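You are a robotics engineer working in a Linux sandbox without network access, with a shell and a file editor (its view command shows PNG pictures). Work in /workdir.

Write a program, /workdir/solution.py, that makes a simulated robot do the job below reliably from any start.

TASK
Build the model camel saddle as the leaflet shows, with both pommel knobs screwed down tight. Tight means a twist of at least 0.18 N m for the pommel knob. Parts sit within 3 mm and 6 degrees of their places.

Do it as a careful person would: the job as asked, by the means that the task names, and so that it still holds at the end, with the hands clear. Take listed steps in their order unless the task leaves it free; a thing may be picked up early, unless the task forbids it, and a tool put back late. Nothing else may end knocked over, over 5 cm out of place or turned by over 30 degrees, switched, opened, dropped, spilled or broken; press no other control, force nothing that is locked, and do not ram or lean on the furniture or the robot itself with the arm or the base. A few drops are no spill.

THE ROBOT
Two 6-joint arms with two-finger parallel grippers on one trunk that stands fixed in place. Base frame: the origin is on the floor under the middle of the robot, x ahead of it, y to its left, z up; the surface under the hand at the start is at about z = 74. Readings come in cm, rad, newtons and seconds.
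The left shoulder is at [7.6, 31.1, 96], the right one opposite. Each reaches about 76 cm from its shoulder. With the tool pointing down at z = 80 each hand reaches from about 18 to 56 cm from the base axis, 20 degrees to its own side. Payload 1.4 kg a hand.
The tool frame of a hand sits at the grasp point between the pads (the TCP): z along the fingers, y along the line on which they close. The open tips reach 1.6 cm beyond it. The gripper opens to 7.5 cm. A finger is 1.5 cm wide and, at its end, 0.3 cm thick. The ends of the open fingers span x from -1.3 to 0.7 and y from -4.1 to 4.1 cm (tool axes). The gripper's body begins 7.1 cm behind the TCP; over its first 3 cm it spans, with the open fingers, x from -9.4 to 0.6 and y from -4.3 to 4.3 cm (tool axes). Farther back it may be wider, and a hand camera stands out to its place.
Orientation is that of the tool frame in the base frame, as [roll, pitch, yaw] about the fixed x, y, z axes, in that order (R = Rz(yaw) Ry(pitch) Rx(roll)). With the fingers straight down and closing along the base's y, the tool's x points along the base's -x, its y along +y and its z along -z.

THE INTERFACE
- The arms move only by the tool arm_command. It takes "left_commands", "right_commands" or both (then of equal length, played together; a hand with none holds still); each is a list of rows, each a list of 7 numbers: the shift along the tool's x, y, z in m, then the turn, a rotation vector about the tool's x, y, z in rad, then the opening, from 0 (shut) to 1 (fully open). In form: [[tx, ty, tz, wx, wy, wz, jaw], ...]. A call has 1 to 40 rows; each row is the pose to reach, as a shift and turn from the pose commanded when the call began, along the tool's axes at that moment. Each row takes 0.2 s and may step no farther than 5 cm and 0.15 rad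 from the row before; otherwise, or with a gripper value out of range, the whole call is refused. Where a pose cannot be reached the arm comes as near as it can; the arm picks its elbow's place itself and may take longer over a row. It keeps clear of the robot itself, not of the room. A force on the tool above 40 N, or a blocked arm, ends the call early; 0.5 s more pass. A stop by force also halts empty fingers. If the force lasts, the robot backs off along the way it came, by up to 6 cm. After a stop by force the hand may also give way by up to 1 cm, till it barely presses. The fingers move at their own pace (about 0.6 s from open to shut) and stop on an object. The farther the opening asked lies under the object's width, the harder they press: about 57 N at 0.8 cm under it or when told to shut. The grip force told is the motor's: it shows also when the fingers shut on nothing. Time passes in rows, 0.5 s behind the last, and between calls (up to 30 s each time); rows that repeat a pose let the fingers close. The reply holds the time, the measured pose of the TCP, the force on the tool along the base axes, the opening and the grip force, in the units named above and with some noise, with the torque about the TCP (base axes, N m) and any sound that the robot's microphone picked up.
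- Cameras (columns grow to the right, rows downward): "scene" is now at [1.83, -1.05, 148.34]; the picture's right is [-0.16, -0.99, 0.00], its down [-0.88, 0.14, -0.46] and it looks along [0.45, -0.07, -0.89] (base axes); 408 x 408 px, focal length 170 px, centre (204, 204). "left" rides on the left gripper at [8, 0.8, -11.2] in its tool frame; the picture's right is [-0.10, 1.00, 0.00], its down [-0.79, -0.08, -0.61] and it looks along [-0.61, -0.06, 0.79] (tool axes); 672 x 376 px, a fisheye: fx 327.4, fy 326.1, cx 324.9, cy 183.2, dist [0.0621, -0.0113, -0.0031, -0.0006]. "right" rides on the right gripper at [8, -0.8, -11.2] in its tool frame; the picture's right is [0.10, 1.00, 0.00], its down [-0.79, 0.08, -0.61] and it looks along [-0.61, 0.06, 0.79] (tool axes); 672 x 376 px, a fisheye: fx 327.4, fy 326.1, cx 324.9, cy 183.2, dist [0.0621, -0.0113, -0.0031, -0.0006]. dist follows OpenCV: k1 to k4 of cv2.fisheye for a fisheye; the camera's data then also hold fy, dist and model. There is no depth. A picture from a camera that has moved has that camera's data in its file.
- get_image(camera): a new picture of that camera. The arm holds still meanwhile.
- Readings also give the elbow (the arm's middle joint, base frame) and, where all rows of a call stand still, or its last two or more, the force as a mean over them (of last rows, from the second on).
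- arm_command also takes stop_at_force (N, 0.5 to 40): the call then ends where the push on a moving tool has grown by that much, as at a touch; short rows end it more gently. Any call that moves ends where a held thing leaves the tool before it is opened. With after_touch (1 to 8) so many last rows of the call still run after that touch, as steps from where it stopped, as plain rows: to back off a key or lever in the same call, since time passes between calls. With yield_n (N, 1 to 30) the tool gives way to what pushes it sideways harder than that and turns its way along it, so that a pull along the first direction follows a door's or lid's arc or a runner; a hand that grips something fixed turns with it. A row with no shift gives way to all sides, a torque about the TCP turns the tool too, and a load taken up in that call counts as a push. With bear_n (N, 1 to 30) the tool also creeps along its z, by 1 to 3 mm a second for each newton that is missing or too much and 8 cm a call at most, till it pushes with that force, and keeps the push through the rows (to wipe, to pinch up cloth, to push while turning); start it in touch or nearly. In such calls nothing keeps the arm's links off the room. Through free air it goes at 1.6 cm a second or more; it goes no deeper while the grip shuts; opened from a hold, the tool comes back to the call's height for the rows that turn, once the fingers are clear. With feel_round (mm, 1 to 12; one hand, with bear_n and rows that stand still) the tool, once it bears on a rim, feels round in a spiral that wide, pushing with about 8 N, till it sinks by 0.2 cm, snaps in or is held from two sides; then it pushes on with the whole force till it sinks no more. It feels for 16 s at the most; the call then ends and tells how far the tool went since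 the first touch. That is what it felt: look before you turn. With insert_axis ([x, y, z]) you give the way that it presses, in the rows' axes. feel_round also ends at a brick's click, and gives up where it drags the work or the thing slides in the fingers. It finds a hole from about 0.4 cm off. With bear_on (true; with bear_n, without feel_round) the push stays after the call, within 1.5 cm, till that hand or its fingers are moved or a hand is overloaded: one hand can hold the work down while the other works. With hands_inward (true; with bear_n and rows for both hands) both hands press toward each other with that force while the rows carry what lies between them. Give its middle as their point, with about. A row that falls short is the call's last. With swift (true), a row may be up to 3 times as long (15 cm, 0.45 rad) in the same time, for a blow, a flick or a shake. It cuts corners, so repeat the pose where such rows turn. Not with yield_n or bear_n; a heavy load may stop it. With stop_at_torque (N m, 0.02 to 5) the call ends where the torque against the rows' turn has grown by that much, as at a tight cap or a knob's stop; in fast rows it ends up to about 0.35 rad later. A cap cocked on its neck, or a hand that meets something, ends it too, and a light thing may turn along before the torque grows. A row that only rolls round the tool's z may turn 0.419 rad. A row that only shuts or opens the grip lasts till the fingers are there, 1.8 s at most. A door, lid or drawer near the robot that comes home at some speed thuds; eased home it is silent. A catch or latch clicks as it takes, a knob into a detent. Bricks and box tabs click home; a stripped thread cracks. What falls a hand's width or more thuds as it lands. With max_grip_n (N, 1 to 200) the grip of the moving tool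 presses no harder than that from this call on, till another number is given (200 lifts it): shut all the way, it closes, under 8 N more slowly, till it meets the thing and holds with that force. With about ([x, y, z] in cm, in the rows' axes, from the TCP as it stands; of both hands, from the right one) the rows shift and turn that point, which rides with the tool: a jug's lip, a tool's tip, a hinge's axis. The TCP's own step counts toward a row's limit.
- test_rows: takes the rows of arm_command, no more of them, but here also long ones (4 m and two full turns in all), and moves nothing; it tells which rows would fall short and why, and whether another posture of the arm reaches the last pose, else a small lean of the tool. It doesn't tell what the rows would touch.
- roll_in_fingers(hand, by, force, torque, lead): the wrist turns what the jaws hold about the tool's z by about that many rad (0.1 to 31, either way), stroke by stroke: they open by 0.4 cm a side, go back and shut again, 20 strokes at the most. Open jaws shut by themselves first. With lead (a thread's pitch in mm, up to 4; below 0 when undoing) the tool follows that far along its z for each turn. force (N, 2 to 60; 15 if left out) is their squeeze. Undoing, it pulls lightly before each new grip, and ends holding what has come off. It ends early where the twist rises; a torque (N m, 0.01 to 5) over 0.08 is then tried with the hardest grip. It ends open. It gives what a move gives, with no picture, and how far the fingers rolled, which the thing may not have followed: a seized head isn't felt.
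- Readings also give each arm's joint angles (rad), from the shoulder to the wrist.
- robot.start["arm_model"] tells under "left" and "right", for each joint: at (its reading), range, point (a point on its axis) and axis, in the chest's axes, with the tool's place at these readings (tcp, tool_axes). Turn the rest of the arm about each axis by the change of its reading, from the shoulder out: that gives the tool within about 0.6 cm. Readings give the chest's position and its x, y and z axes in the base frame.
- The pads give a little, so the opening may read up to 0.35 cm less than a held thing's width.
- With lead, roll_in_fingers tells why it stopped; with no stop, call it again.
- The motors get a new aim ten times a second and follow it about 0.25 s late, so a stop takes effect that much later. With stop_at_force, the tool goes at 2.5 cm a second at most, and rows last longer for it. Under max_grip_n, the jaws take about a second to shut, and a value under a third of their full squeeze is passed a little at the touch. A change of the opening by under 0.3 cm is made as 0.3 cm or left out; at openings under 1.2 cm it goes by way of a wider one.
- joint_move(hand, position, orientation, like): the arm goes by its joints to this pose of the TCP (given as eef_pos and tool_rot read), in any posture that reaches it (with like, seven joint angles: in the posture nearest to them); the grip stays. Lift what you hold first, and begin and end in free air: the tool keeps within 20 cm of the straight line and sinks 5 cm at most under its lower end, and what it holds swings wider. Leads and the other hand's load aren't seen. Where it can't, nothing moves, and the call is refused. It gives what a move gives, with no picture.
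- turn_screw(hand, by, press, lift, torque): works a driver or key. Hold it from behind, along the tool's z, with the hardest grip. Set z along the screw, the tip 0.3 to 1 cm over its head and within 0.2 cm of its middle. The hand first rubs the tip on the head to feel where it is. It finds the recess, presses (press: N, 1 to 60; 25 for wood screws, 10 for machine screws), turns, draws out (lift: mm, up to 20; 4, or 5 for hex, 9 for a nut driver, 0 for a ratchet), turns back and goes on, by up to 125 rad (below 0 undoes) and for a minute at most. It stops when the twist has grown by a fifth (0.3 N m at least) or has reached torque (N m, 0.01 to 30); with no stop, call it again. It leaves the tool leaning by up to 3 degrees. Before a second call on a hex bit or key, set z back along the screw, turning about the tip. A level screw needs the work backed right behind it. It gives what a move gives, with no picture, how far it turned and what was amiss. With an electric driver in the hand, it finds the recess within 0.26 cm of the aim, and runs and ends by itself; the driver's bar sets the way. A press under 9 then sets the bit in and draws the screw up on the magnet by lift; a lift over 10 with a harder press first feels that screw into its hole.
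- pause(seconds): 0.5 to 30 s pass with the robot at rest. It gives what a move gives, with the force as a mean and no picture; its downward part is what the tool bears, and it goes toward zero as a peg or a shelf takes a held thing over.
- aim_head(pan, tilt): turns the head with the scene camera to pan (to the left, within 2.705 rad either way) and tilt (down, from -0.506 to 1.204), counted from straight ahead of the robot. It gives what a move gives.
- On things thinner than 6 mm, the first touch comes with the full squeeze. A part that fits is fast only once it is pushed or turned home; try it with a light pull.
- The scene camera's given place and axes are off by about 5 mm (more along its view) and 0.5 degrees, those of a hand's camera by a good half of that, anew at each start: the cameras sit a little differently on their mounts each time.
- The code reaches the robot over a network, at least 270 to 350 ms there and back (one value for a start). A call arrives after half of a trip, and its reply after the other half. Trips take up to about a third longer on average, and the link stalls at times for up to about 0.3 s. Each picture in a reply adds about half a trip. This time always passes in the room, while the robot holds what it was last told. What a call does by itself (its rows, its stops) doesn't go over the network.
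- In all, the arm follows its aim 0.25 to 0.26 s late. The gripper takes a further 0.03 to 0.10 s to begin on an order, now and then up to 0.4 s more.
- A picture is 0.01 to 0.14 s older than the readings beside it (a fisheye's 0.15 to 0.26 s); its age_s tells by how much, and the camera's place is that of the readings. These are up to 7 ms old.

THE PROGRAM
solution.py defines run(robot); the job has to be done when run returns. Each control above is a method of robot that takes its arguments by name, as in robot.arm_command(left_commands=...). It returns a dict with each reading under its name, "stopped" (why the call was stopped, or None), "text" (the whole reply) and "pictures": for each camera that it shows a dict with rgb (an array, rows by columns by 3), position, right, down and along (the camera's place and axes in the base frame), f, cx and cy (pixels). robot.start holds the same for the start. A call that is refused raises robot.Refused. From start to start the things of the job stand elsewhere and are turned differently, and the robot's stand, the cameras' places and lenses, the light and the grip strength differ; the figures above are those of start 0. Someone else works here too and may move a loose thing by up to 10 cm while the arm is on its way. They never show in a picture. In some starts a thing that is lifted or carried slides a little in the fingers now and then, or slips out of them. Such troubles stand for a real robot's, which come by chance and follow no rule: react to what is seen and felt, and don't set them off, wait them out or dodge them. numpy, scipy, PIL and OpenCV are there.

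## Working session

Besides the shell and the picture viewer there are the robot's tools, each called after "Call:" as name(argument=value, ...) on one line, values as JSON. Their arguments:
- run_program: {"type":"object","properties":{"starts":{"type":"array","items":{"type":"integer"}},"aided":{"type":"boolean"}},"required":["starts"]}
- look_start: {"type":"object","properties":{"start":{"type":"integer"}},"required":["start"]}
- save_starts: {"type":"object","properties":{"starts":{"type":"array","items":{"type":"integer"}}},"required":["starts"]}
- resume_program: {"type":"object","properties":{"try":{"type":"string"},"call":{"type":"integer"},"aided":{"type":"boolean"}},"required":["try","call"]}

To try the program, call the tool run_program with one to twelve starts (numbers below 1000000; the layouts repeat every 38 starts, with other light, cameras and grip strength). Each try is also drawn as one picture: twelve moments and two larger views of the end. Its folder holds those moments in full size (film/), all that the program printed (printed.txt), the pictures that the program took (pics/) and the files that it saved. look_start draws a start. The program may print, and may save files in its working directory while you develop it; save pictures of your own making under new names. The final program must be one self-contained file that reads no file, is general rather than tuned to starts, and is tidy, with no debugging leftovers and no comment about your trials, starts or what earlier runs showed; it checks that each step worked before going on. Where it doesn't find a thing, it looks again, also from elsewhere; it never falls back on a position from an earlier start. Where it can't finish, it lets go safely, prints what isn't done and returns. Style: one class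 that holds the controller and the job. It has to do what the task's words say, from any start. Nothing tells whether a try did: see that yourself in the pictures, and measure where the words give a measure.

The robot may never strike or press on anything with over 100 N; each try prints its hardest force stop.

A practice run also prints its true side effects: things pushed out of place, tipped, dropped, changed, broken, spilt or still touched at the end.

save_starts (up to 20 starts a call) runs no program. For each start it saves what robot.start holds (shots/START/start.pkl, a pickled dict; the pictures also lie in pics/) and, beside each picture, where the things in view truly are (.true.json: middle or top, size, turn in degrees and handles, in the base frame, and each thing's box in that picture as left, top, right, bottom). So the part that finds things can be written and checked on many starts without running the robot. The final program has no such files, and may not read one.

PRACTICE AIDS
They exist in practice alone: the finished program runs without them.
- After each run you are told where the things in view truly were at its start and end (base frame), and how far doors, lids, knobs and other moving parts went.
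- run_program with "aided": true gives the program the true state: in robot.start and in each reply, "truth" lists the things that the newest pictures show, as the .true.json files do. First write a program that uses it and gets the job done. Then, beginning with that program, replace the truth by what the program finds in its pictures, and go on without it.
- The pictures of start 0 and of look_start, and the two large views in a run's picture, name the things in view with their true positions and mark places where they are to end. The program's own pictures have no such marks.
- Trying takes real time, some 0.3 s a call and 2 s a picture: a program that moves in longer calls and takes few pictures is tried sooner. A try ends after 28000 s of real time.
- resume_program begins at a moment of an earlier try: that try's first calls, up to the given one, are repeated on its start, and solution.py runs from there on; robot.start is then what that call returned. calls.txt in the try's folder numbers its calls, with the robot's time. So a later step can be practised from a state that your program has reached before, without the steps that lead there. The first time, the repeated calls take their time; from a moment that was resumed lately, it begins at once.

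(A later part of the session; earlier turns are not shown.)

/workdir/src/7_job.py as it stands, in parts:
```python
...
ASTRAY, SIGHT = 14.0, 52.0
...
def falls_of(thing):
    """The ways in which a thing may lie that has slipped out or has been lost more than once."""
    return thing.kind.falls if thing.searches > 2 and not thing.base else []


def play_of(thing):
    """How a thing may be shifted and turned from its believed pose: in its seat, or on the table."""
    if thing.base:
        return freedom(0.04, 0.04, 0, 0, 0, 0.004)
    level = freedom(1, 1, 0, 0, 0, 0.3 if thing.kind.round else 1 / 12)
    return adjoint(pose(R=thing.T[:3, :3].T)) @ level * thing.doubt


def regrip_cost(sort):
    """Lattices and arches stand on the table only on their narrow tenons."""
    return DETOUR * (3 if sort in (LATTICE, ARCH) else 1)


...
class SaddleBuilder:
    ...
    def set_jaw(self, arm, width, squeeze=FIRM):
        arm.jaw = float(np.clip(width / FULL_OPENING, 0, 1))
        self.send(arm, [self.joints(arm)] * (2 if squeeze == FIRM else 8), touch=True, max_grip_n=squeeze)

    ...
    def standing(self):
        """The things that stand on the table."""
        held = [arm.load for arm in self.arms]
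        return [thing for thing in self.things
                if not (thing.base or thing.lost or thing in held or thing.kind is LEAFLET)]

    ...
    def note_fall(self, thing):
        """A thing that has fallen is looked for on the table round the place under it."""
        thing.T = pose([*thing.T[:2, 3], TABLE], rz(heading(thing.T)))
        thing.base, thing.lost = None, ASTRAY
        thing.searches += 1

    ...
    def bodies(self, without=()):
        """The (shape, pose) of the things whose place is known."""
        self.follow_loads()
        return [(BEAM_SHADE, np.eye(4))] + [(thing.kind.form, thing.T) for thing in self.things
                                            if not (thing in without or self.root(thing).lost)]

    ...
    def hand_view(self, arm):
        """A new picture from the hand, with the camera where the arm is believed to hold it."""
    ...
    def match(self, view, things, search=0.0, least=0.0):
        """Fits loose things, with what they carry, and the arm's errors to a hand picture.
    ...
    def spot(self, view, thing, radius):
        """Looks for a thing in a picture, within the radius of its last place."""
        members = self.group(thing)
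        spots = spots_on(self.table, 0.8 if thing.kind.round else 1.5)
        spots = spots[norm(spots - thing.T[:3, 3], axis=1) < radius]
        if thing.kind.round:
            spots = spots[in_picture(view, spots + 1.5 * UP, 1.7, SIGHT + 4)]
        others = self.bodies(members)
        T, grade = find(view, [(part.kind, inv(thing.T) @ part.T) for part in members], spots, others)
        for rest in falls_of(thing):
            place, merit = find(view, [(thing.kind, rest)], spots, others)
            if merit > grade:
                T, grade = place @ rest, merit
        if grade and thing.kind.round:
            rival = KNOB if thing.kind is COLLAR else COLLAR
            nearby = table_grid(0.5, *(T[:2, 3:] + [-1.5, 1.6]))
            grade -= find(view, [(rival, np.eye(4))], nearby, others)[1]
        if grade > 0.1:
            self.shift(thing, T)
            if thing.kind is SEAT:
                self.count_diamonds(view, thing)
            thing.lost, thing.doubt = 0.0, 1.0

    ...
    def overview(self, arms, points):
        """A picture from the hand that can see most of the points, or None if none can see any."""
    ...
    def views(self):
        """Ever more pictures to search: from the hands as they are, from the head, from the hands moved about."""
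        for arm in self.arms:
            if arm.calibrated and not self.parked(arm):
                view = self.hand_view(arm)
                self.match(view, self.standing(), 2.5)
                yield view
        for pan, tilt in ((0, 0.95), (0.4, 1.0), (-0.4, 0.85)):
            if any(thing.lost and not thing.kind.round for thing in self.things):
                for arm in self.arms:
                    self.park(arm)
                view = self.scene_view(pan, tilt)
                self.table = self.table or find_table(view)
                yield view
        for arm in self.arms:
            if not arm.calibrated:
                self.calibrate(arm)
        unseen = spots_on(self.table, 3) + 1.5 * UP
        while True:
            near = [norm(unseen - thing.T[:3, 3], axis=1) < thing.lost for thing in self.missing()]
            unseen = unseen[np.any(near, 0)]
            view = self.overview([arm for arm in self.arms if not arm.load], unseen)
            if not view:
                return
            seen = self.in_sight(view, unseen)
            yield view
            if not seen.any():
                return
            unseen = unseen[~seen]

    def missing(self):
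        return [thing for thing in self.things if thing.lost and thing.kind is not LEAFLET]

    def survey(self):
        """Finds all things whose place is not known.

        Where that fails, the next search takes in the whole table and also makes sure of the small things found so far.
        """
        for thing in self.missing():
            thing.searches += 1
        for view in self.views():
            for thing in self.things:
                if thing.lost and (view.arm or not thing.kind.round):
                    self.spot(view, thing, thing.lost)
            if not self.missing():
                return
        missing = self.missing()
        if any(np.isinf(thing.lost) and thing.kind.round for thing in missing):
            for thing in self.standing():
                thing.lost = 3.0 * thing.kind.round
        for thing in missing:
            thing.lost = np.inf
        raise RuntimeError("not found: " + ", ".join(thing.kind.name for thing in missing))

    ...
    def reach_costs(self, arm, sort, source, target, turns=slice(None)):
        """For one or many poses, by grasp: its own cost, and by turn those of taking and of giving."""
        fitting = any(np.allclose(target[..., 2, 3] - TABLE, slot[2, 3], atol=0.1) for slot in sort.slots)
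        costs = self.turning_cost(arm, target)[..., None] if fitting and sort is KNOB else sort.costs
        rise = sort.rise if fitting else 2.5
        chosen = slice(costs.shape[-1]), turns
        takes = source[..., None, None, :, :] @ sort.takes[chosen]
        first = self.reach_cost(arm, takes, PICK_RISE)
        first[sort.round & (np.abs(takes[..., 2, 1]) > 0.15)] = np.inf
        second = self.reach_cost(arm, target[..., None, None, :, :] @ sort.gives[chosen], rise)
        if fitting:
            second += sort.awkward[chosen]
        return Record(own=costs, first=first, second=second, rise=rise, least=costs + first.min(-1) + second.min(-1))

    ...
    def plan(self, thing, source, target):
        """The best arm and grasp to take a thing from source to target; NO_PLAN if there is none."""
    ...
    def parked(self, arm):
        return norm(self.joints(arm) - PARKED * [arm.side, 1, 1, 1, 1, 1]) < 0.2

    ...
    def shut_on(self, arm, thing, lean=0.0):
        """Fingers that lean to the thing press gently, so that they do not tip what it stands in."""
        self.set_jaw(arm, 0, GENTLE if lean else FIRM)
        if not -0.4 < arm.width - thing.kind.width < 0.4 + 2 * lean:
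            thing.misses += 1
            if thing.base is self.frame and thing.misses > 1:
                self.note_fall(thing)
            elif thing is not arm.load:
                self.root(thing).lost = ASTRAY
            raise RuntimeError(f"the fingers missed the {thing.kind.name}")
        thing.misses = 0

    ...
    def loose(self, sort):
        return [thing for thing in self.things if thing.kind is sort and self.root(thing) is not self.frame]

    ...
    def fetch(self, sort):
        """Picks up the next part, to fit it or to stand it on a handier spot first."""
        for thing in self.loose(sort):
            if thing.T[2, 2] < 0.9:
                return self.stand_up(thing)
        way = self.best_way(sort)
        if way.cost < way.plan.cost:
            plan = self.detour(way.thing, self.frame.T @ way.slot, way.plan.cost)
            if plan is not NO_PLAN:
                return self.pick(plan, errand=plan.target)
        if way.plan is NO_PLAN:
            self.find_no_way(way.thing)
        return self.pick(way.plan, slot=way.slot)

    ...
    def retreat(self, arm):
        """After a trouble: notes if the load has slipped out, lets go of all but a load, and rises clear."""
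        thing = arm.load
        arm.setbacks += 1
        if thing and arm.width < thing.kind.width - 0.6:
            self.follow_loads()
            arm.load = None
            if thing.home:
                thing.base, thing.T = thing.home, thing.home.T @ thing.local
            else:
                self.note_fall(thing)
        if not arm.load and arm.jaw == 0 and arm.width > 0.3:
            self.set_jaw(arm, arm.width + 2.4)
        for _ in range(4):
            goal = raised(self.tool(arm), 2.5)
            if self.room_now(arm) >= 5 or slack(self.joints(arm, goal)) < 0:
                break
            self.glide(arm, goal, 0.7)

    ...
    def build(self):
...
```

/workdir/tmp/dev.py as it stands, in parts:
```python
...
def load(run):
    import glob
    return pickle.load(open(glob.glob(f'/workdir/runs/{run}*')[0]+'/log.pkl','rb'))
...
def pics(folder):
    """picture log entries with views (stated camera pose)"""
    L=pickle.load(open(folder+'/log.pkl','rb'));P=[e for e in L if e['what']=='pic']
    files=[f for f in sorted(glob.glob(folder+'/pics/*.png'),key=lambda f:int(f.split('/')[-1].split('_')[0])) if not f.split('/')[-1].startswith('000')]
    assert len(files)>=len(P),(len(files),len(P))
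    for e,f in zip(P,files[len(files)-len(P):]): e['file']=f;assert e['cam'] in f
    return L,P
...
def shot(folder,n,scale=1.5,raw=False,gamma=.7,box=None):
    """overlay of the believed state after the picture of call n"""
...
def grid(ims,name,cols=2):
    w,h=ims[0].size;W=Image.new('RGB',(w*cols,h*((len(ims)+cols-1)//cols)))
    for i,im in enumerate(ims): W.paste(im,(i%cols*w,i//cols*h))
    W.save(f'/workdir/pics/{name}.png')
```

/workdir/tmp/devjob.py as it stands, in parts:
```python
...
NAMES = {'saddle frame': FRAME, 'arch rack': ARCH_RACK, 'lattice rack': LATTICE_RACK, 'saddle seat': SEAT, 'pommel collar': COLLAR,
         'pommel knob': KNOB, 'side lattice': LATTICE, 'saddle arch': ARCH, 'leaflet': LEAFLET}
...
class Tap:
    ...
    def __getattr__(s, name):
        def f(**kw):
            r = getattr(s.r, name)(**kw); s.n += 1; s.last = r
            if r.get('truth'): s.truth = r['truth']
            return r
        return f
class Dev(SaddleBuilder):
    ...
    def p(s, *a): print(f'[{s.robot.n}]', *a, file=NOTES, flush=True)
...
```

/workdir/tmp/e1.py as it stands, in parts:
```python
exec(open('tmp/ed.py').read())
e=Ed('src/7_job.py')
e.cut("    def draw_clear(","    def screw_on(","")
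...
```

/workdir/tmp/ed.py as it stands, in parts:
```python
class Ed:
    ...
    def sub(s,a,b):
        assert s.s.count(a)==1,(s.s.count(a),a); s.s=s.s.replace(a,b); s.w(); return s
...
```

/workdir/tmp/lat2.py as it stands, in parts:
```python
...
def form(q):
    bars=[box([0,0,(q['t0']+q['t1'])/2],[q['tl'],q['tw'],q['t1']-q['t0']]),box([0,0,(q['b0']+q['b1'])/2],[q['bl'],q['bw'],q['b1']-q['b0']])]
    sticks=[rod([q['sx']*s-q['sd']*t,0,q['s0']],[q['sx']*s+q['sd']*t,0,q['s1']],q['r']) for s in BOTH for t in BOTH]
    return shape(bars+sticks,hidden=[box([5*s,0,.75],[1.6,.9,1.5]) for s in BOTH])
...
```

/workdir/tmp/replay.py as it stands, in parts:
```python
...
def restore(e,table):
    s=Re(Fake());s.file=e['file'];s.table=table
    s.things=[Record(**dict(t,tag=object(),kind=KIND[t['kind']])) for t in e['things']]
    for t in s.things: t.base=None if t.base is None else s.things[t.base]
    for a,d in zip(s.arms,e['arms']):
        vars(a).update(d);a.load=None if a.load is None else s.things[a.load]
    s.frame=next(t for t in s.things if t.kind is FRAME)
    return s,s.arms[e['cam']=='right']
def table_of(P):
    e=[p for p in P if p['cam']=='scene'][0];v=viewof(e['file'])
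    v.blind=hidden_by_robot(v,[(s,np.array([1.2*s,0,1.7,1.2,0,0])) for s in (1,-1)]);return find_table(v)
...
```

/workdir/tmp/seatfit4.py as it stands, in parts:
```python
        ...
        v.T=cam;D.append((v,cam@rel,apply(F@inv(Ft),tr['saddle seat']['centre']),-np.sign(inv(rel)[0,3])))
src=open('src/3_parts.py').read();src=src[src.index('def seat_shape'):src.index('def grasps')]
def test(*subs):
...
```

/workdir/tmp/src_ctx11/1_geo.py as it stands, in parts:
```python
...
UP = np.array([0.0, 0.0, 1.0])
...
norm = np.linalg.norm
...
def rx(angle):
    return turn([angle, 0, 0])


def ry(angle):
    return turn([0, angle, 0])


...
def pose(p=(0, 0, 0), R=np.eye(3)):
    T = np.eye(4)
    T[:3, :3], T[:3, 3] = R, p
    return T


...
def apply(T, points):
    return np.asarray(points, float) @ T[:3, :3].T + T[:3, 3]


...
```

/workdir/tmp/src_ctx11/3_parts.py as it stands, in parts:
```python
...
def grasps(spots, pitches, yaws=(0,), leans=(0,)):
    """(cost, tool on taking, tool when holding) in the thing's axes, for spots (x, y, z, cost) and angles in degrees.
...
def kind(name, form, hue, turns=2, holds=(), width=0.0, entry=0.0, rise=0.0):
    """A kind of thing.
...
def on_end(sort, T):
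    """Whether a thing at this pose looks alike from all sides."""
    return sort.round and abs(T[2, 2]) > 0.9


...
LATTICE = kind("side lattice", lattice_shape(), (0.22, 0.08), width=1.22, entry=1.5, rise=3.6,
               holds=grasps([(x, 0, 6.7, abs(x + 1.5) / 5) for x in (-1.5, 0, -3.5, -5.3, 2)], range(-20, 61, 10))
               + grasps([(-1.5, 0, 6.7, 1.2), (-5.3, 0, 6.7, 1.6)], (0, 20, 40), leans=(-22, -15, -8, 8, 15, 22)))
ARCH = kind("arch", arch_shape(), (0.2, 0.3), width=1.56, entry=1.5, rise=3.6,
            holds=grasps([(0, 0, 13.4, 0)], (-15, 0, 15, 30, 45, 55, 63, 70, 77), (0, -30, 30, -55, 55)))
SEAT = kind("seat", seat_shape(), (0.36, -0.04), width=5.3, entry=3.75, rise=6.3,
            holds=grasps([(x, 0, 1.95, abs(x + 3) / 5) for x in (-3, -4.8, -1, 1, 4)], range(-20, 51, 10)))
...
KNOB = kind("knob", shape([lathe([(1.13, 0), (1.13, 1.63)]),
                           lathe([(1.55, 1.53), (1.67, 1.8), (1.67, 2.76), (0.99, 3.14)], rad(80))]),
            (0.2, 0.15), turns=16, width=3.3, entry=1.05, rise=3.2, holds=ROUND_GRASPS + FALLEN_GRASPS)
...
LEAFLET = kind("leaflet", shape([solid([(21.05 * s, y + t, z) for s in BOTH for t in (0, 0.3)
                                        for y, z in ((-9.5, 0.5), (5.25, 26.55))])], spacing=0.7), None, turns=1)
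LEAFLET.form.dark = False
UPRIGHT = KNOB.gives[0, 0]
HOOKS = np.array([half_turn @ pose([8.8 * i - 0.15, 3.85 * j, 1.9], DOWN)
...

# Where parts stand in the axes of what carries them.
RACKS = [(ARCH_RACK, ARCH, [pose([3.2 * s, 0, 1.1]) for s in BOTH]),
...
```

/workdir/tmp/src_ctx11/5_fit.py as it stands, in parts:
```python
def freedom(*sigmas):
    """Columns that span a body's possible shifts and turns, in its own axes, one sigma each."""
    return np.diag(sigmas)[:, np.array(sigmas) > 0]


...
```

```bash
cd /workdir && cat src/5_fit.py src/6_find.py; python3 - <<'E'
exec(open('/workdir/tmp/dev.py').read())
d='/workdir/runs/040_start642'
grid([shot(d,n,1.0) for n in (177,179,190,192)],'s642')
E
```

```text
def freedom(*sigmas):
    """Columns that span a body's possible shifts and turns, in its own axes, one sigma each."""
    return np.diag(sigmas)[:, np.array(sigmas) > 0]


def adjoint(T):
    """Carries a small shift and turn from the axes of T to the axes that T is given in."""
    R, p = T[:3, :3], T[:3, 3]
    return np.block([[R, np.cross(p, R.T).T], [np.zeros((3, 3)), R]])


def fit_edges(view, movers, camera, others=(), reaches=(8, 4, 2), start=0.0):
    """Moves bodies and camera till the bodies' edges lie on those in the picture.

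    A mover is (shape, pose, span). A span, like `camera`, turns the common state (one sigma a unit)
    into a shift and turn in the body's own axes. Returns the state, its covariance, the poses,
    and for each mover the amount of edge in view and the amount found, by direction.
    """
    spans = [mover[2] for mover in movers] + [camera]
    origins = [mover[1] for mover in movers] + [view.T]
    state = np.zeros(camera.shape[1]) + start
    view = Record(**vars(view))

    def placed():
        return [T @ twist(span @ state) for T, span in zip(origins, spans)]

    for reach in reaches:
        *poses, view.T = placed()
        bodies = [(mover[0], T) for mover, T in zip(movers, poses)]
        found = {}
        for i, (form, T) in enumerate(bodies):
            edges = visible_edges(view, form, T, bodies[:i] + bodies[i + 1:] + list(others))
            if len(edges.P):
                found[i] = (edges, *edge_candidates(view, edges, reach))
        for width in np.geomspace(reach * 0.6, max(reach * 0.25, 0.7), 4):
            *poses, view.T = placed()
            H, g = np.eye(len(state)), -state
            hits, amounts = np.zeros((2, len(movers), 2, 2))
            for i, (edges, place, strength) in found.items():
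                to_camera = inv(view.T) @ poses[i]
                X = apply(to_camera, edges.P)
                pixels = project(view, X)
                slope = ((project(view, X + 0.01 * np.eye(3)[:, None]) - pixels) * edges.normal).sum(-1).T * 100
                miss = place - ((pixels - edges.pixels) * edges.normal).sum(1, keepdims=True)
                belief = strength * np.exp(-0.5 * (miss / width) ** 2)
                weight = belief / (belief.sum(1, keepdims=True) + 0.15) * edges.weight[:, None] / (2 * width) ** 2
                own = slope @ to_camera[:3, :3]
                J = np.c_[own, np.cross(edges.P, own)] @ spans[i] - np.c_[slope, np.cross(X, slope)] @ camera
                H += J.T @ (J * weight.sum(1, keepdims=True))
                g = g + J.T @ (weight * miss).sum(1)
                facing = edges.normal * np.sqrt(edges.weight)[:, None]
                amounts[i] = facing.T @ facing
                miss /= np.maximum(0.06 * view.focal[0] / norm(X, axis=1, keepdims=True), 1)
                hits[i] = facing.T @ (facing * (strength * np.exp(-0.5 * miss ** 2)).max(1, keepdims=True))
            state += np.linalg.solve(H, g)
    *poses, eye = placed()
    return Record(state=state, spread=inv(H), cost=state @ state, poses=poses, camera=eye, hits=hits, amounts=amounts,
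                  **vars(tally(hits, amounts)))


def tally(hits, amounts):
    """The amount of edge in view and the share of it that was found, in all and in the worst direction."""
    hits, amounts = hits.sum(0), amounts.sum(0) + 1e-6 * np.eye(2)
    return Record(amount=amounts.trace(), share=hits.trace() / amounts.trace(),
                  worst=np.linalg.eigvals(inv(amounts) @ hits).real.min())


def grade_of(fit):
    return fit.share + fit.worst - fit.cost / 120


def fit_one(view, form, T, span, others=(), reaches=(8, 4, 2)):
    """Fits one body while the camera stays."""
    return fit_edges(view, [(form, T, span)], 0 * span, others, reaches)


def scan_edges(view, bodies, shifts, blur, others=()):
    """For each shift of the bodies, how well their outline runs along steps of brightness in the picture."""
    seen = [visible_edges(view, *body, bodies[:i] + bodies[i + 1:] + list(others), most=60)
            for i, body in enumerate(bodies)]
    points = np.vstack([apply(T, edges.P) for (_, T), edges in zip(bodies, seen)])
    normal, sign, weight = (np.concatenate([getattr(edges, name) for edges in seen])
                            for name in ("normal", "sign", "weight"))
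    if not weight.any():
        return np.zeros(len(shifts))
    grey = cv2.GaussianBlur(np.log(view.colours @ GREY + 25), (0, 0), blur)
    slopes = np.dstack(np.gradient(grey)[::-1]) * 2.5 * np.hypot(blur, 0.8)
    pixels = project(view, apply(inv(view.T), points + shifts[:, None]))
    step = (lookup(slopes, pixels) * normal).sum(-1)
    step = np.where(sign > 0, step, 0.6 * np.abs(step))
    return np.where(usable(view, pixels), step / (np.abs(step) + 0.25), 0.15) @ weight / weight.sum()


def search_edges(view, bodies, main, span, turns=(0.0,), others=(), keep=3):
    """The likeliest motions of the bodies within a shift of `span` and the turns about the main one."""
    middle = bodies[main][1][:3, 3]
    per_pixel = norm(view.T[:3, 3] - middle) / view.focal[0]
    step = max(span / 10, 1.2 * per_pixel)
    line = np.arange(-int(span / step), int(span / step) + 1) * step
    shifts = np.array(list(product(line, line))) @ axes_across(UP + unit(view.T[:3, 3] - middle))
    spins = [pose(middle, rz(angle)) @ pose(-middle) for angle in turns]
    blur = 0.6 * step / per_pixel
    scores = np.array([scan_edges(view, [(form, spin @ T) for form, T in bodies], shifts, blur, others)
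                       for spin in spins])
    best = []
    for _ in range(keep):
        i, j = np.unravel_index(scores.argmax(), scores.shape)
        best.append(pose(shifts[j]) @ spins[i])
        scores[max(i - 1, 0):i + 2, norm(shifts - shifts[j], axis=1) < 2.5 * step] = -np.inf
    return best


def state_for(view, mover, camera, motion):
    """The smallest state that shows the mover as if it had made the motion."""
    _, T, span = mover
    relative = span - adjoint(inv(T) @ view.T) @ camera
    across = axes_across(apply(inv(T), view.T[:3, 3]))
    rows = np.block([[across, np.zeros((2, 3))], [np.zeros(3), T[2, :3]]])
    return np.linalg.pinv(rows @ relative) @ rows @ untwist(inv(T) @ motion @ T)
# ---------------------------------------------------------------- finding things


def table_grid(step, xs=(14, 100), ys=(-80, 80)):
    return np.stack(np.meshgrid(np.arange(*xs, step), np.arange(*ys, step), TABLE), -1).reshape(-1, 3)


def pixels_of(view, points):
    return project(view, apply(inv(view.T), points))


def in_picture(view, points, margin, distance):
    """Which of the points lie within the distance and show in the picture, with a margin in cm round them."""
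    around = points[:, None] + margin * np.vstack([np.eye(3), -np.eye(3)])
    return usable(view, pixels_of(view, around)).all(1) & (norm(points - view.T[:3, 3], axis=1) < distance)


def table_colour(view):
    pixels = pixels_of(view, table_grid(1, (22, 66), (-44, 44)))
    samples = np.vstack([lookup(view.colours, pixels[usable(view, pixels)]), view.colours[::60, ::60].reshape(-1, 3)])
    brightness = samples.sum(1)
    return np.median(samples[brightness >= np.percentile(brightness, 55)], 0)


def surroundings(view):
    """The picture without its small dark things."""
    return cv2.morphologyEx(cv2.GaussianBlur(view.colours, (0, 0), 2), cv2.MORPH_CLOSE, np.ones((71, 71), np.uint8))


def tint_of(view, ground):
    """How dark, how red and how yellow each pixel is beside the colour of the ground."""
    red, green, blue = np.moveaxis(np.log((view.colours + 12) / (ground + 12)), -1, 0).astype(np.float32)
    return -blue, red - green, green - blue


def likeness(tint, hue):
    """How much each pixel looks like a thing of that hue, from 0 to 1."""
    dark, red, yellow = tint
    if hue is None:
        return np.clip((0.5 - dark) * 5, 0, 1) * np.clip(-yellow * 15 - 0.3, 0, 1)
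    depth = np.maximum(dark, 0.4)
    miss = np.hypot(red / depth - hue[0], yellow / depth - hue[1]) / 0.12
    return np.clip((dark - 0.25) * 4, 0, 1) * (0.25 + 0.75 * np.exp(-0.5 * miss ** 2))


def find_table(view):
    """An upright prism on the table's outline: the hull of the largest patch of its colour."""
    points = table_grid(1, (5, 125), (-90, 90))
    pixels = pixels_of(view, points)
    dark, red, yellow = lookup(np.dstack(tint_of(view, table_colour(view))), pixels).T
    glare = lookup(view.colours, pixels)[:, 1] > 240
    plain = usable(view, pixels) & (dark < 0.75) & (red < 0.17) & (yellow < 0.25) & ((yellow > -0.08) | glare)
    plain = cv2.morphologyEx(np.uint8(plain).reshape(180, 120), cv2.MORPH_OPEN, np.ones((3, 3), np.uint8))
    patches = cv2.connectedComponents(plain)[1].ravel()
    if not patches.any():
        raise RuntimeError("the table is not in view")
    top = points[patches == np.bincount(patches)[1:].argmax() + 1]
    return solid(np.vstack([top - 99 * UP, top + 99 * UP]))


def spots_on(table, step):
    """Places on the table where a thing may stand, also those in front that the robot hides from its head."""
    spots = table_grid(step)
    return spots[np.maximum(depth_in(table, spots), depth_in(table, spots + [6, 0, 0])) > 2]


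def colour_test(view, parts, others):
    """A function that tells, for shifts of a pose of the (kind, local pose) parts, how well the picture's colours fit.

    It returns the likeness within the parts' outline and the likeness just outside it.
    """
    tint = tint_of(view, surroundings(view) if parts[0][0].round else table_colour(view))
    known = covered(view, [(piece, inv(view.T) @ T) for form, T in others if form is not BEAM_SHADE
                           for piece in form.solids], 1)
    known |= ~usable(view, np.indices(view.size).T, 0)
    maps, samples = [], []
    for sort, local in parts:
        cloud = sort.form.cloud[sort.form.cloud[:, 2] > 0.9]
        maps.append(cv2.GaussianBlur(np.where(known, 0.2, likeness(tint, sort.hue)).astype(np.float32), (0, 0), 0.7))
        samples.append(apply(local, cloud[np.linspace(0, len(cloud) - 1, 100 // (len(parts) + 1)).astype(int)]))
    corners = np.vstack([apply(local, sort.form.hull.corners) for sort, local in parts])
    corners = corners[np.unique((corners @ unit(box([0, 0, 0], [2, 2, 2], 1).corners + 0.01).T).argmax(0))]
    directions = ring(1, 0, sides=12)[:, :2]
    anything = np.max(maps, 0)

    def test(T, shifts):
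        inside = np.mean([lookup(image, pixels_of(view, apply(T, points) + shifts[:, None])).mean(1)
                          for image, points in zip(maps, samples)], 0)
        pixels = pixels_of(view, apply(T, corners) + shifts[:, None])
        margin = 1 + 0.8 * view.focal[0] / norm(T[:3, 3] + shifts - view.T[:3, 3], axis=1)
        rim = np.take_along_axis(pixels, (pixels @ directions.T).argmax(1)[..., None], 1)
        rim += margin[:, None, None] * directions
        rim = np.hstack([rim + share * (np.roll(rim, 1, 1) - rim) for share in (0.25, 0.75)])
        return inside, lookup(anything, rim).mean(1)

    return test


def find(view, parts, spots, others):
    """The best pose of the (kind, local pose) parts on one of the spots, and its grade; 0 if there is none.

    Colours propose poses; each is then fitted to the picture's edges and has to stand that test.
    """
    main, rest = parts[0]
    spots = spots[usable(view, pixels_of(view, spots + 1.5 * UP), -30)]
    spots = spots[first_hit(view.T[:3, 3], spots + [4, 0, 1.5], [(BEAM_SHADE, np.eye(4))]) > 1]
    if not len(spots):
        return None, 0.0
    test = colour_test(view, parts, others)
    even = main not in (LEAFLET, KNOB) and norm(sum(local[:2, 3] for _, local in parts)) < 2
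    period = np.pi if even else 2 * np.pi
    step = rad(30 if main.round else 10)
    angles = np.zeros(1) if on_end(main, rest) else np.arange(0, period - 0.01, step)
    scores = np.array([np.subtract(*test(pose(R=rz(angle)), spots)) for angle in angles])
    if main is LEAFLET:
        scores[np.stack([np.sin(angles), -np.cos(angles)], 1) @ unit(view.T[:2, 3] - spots[:, :2]).T < 0.5] = 0
    span = freedom(1, 1, 0, 0, 0, 0 if on_end(main, rest) else 0.57 * step)
    best, best_grade = None, 0.0
    for _ in range(12):
        i, j = np.unravel_index(scores.argmax(), scores.shape)
        if scores[i, j] < 0.15:
            break
        scores[np.ix_(np.abs(wrap(angles - angles[i], period)) < 1.1 * step, norm(spots - spots[j], axis=1) < 2)] = 0
        T = pose(spots[j], rz(angles[i]))
        if main.round:
            shifts = table_grid(0.2, (-1.4, 1.5), (-1.4, 1.5)) * [1, 1, 0]
            T = pose(shifts[scan_edges(view, [(main.form, T @ rest)], shifts, 1.0, others).argmax()]) @ T
        reach = int(np.clip((0.4 if main.round else 1.5) * view.focal[0] / norm(view.T[:3, 3] - spots[j]), 4, 16))
        movers = [(sort.form, T @ local, adjoint(inv(local)) @ span) for sort, local in parts]
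        fit = fit_edges(view, movers, 0 * span, others, (reach, reach * 2 // 3, 3, 2))
        T = T @ twist(span @ fit.state)
        match = np.subtract(*test(T, np.zeros((1, 3))))[0]
        grade = fit.share + fit.worst + match
        alone = all(norm((T - other)[:3, 3]) > 3.2 for _, other in others)
        enough = fit.amount > (8 if main.round else 15)
        if alone and enough and fit.share > 0.5 and fit.worst > 0.4 and match > 0.22 and grade > best_grade:
            best, best_grade = T, grade
    return best, best_grade
```

View /workdir/pics/s642.png

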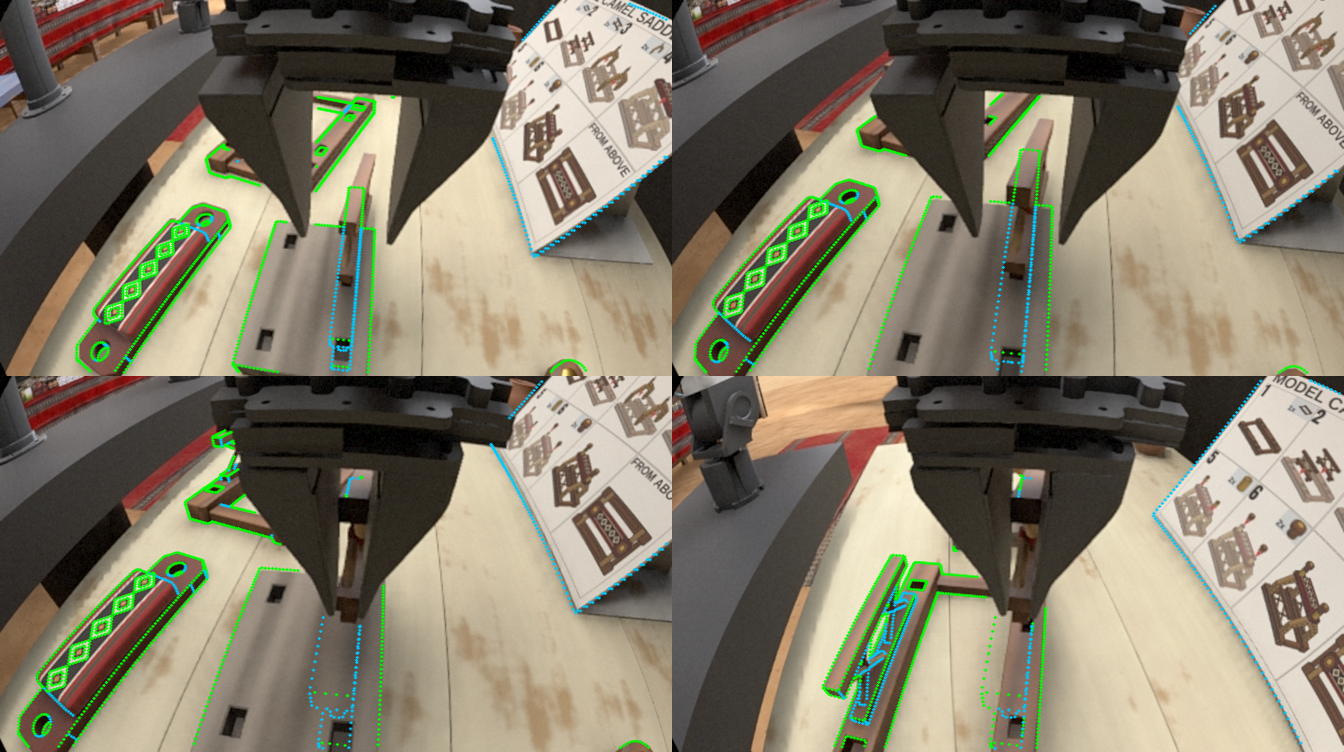

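```bash
cd /workdir && cp -r src tmp/src_040 && cat > tmp/e2.py <<'E'
exec(open('tmp/ed.py').read())
e=Ed('src/3_parts.py')
e.sub('''70, 77), (0, -30, 30, -55, 55)))''','''70, 77), (0, -30, 30, -55, 55))
            + grasps([(-0.8, 0, 13.7, 2)], (50, 58, 75, 90, 105)))''')
e.sub('''# Where parts stand in the axes''','''# How flat parts may roughly stand, lean or lie after a fall, on the table or on something: (lift, tilt).
LATTICE.falls = [pose(lift * UP, R) for lift, R in ((0.5, rx(0)), (2.2, rx(0)), (1.3, ry(0.22)), (2.2, rx(0.5)),
                                                    (0.5, rx(1.1)), (2.5, rx(1.1)), (0.8, rx(1.57)), (3, rx(1.57)),
                                                    (3, rx(2)))]
ARCH.falls = [pose(lift * UP, R) for lift, R in ((0.5, ry(0)), (2.2, ry(0)), (1.5, rx(0.18)), (2, ry(0.4)),
                                                 (2, ry(0.8)), (0.6, ry(1.2)), (3, ry(1.3)), (0.9, ry(1.57)),
                                                 (3.3, ry(1.7)))]

# Where parts stand in the axes''')
e=Ed('src/6_find.py')
e.sub('''    even = main not in (LEAFLET, KNOB) and''','''    even = main not in (LEAFLET, KNOB, *FLAT) and''')
e.sub('''    span = freedom(1, 1, 0, 0, 0, 0 if on_end(main, rest) else 0.57 * step)''','''    span = freedom(1, 1, *np.multiply([0.8, 0.12, 0.12], main in FLAT), 0 if on_end(main, rest) else 0.57 * step)''')
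Ed('src/3_parts.py').sub('''UPRIGHT = KNOB.gives''','''FLAT = (LATTICE, ARCH)
UPRIGHT = KNOB.gives''')
e=Ed('src/7_job.py')
e.sub('''    """How a thing may be shifted and turned from its believed pose: in its seat, or on the table."""''','''    """How a thing may be shifted and turned from its believed pose: in its seat, on the table, or as it has fallen."""''')
e.sub('''    level = freedom(1, 1, 0, 0, 0, 0.3 if''','''    if thing.kind in FLAT and falls_of(thing):
        return freedom(1, 1, 1, 0.08, 0.08, 0.08) * thing.doubt
    level = freedom(1, 1, 0, 0, 0, 0.3 if''')
e.sub("(3 if sort in (LATTICE, ARCH) else 1)","(3 if sort in FLAT else 1)")
e.sub('''        thing.base, thing.lost = None, ASTRAY
        thing.searches += 1''','''        thing.base, thing.lost = None, ASTRAY
        thing.searches += 2''')
e.sub("        others = self.bodies(members)\n","        others = self.bodies([*members, thing.home])\n")
e.sub("if any(thing.lost and not thing.kind.round for thing in self.things):","if any(thing.lost and not thing.kind.falls for thing in self.things):")
e.sub("if thing.lost and (view.arm or not thing.kind.round):","if thing.lost and (view.arm or not thing.kind.falls):")
e.sub("first[sort.round & (np.abs(takes[..., 2, 1]) > 0.15)] = np.inf","first[np.abs(takes[..., 2, 1]) > (0.15 if sort.round else 0.42)] = np.inf")
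e.sub("            if thing.T[2, 2] < 0.9:\n","            if sort.round and thing.T[2, 2] < 0.9:\n")
e.sub('''            if thing.home:
                thing.base, thing.T = thing.home, thing.home.T @ thing.local
            else:
                self.note_fall(thing)
''','''            self.note_fall(thing)
''')
E
python3 tmp/e2.py && cat > tmp/droptest.py <<'E'
MOST_TROUBLES = 6
class Drop(Dev):
    """test harness: opens the jaws on the way with each flat part, once"""
    armed = None; dropped = []
    def tr(s, kind, p):
        c = [t for t in s.robot.truth if NAMES.get(t['name']) is kind]
        return min(c, key=lambda t: norm(t['centre'] - p)) if c else None
    def spot(s, view, thing, radius):
        T = thing.T; t0 = time.process_time(); super().spot(view, thing, radius)
        if thing.kind in FLAT:
            c = apply(thing.T, thing.kind.form.hull.middle); t = s.tr(thing.kind, c)
            s.p('  spot', thing.T is not T, c.round(1), 'tilt', round(np.degrees(np.arccos(min(thing.T[2, 2], 1)))), 'true', t and (t['centre'], t['yaw'], t['tilt']), f'{time.process_time() - t0:.0f}s')
    def pick(s, plan, slot=None, errand=None):
        super().pick(plan, slot, errand)
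        rng = np.random.default_rng(int(abs(s.frame.T[0, 3]) * 1e6) + s.robot.n)
        if not hasattr(s, 'kinds') and plan.thing.kind is LATTICE: s.kinds = KINDS(rng)
        if plan.thing.kind in FLAT and plan.thing.kind in s.kinds and plan.thing not in s.dropped:
            s.dropped.append(plan.thing); s.armed = int(rng.integers(1, 4))
    def send(s, arm, path, *a, **o):
        if s.armed is None or len(path) < 5: return super().send(arm, path, *a, **o)
        k, s.armed, R = s.armed, None, s.robot; real = R.__getattr__('arm_command')
        def cmd(**kw):
            key = arm.name + '_commands'
            for row in kw[key][k:]: row[6] = 0.32
            return real(**kw)
        R.arm_command = cmd; super().send(arm, list(path[:k + 3]), *a, **o); del R.arm_command
        s.set_jaw(arm, 0); s.p('DROPPED', arm.load.kind.name, 'row', k); s.extra = True
        raise RuntimeError('dropped by the harness')
    def survey(s):
        if getattr(s, 'extra', False) and s.missing():
            s.extra = False; t = s.missing()[0]; p = t.T[:3, 3]
            try: super().survey()
            finally:
                arm = next(a for a in s.arms if not s.parked(a))
                for _ in range(2): s.overview([arm], p + s.random.normal(0, 3, (6, 3)) * [1, 1, 0] + 4 * UP)
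        else: super().survey()
    def undone(s): return [u for u in super().undone() if 'lattice' in u or 'arch' in u]
KINDS = lambda rng: FLAT if rng.random() < .55 else (ARCH,)
def run(robot): Drop(robot).build()
E
python3 tmp/build.py devjob droptest && cat > tmp/r642.py <<'E'
exec(open('tmp/replay.py').read().split("if __name__")[0])
L,P=pics('runs/040_start642');tab=table_of(P)
for n in (177,179):
    e=[p for p in P if p['n']==n][0];s,arm=restore(e,tab)
    t=s.loose(LATTICE)[0];t.home=t.base;s.note_fall(t);t.searches+=1
    v=s.hand_view(arm);s.match(v,s.standing(),2.5);t0=time.time();s.spot(v,t,14)
    print(t.lost,apply(t.T,t.kind.form.hull.middle),np.degrees(np.arccos(t.T[2,2])),time.time()-t0)
E
python3 tmp/r642.py
```

```text
0.0 [42.35 -8.09 78.91] 14.690929248403561 3.820678472518921
0.0 [42.33 -8.03 78.91] 14.59449834748858 3.7214953899383545
```

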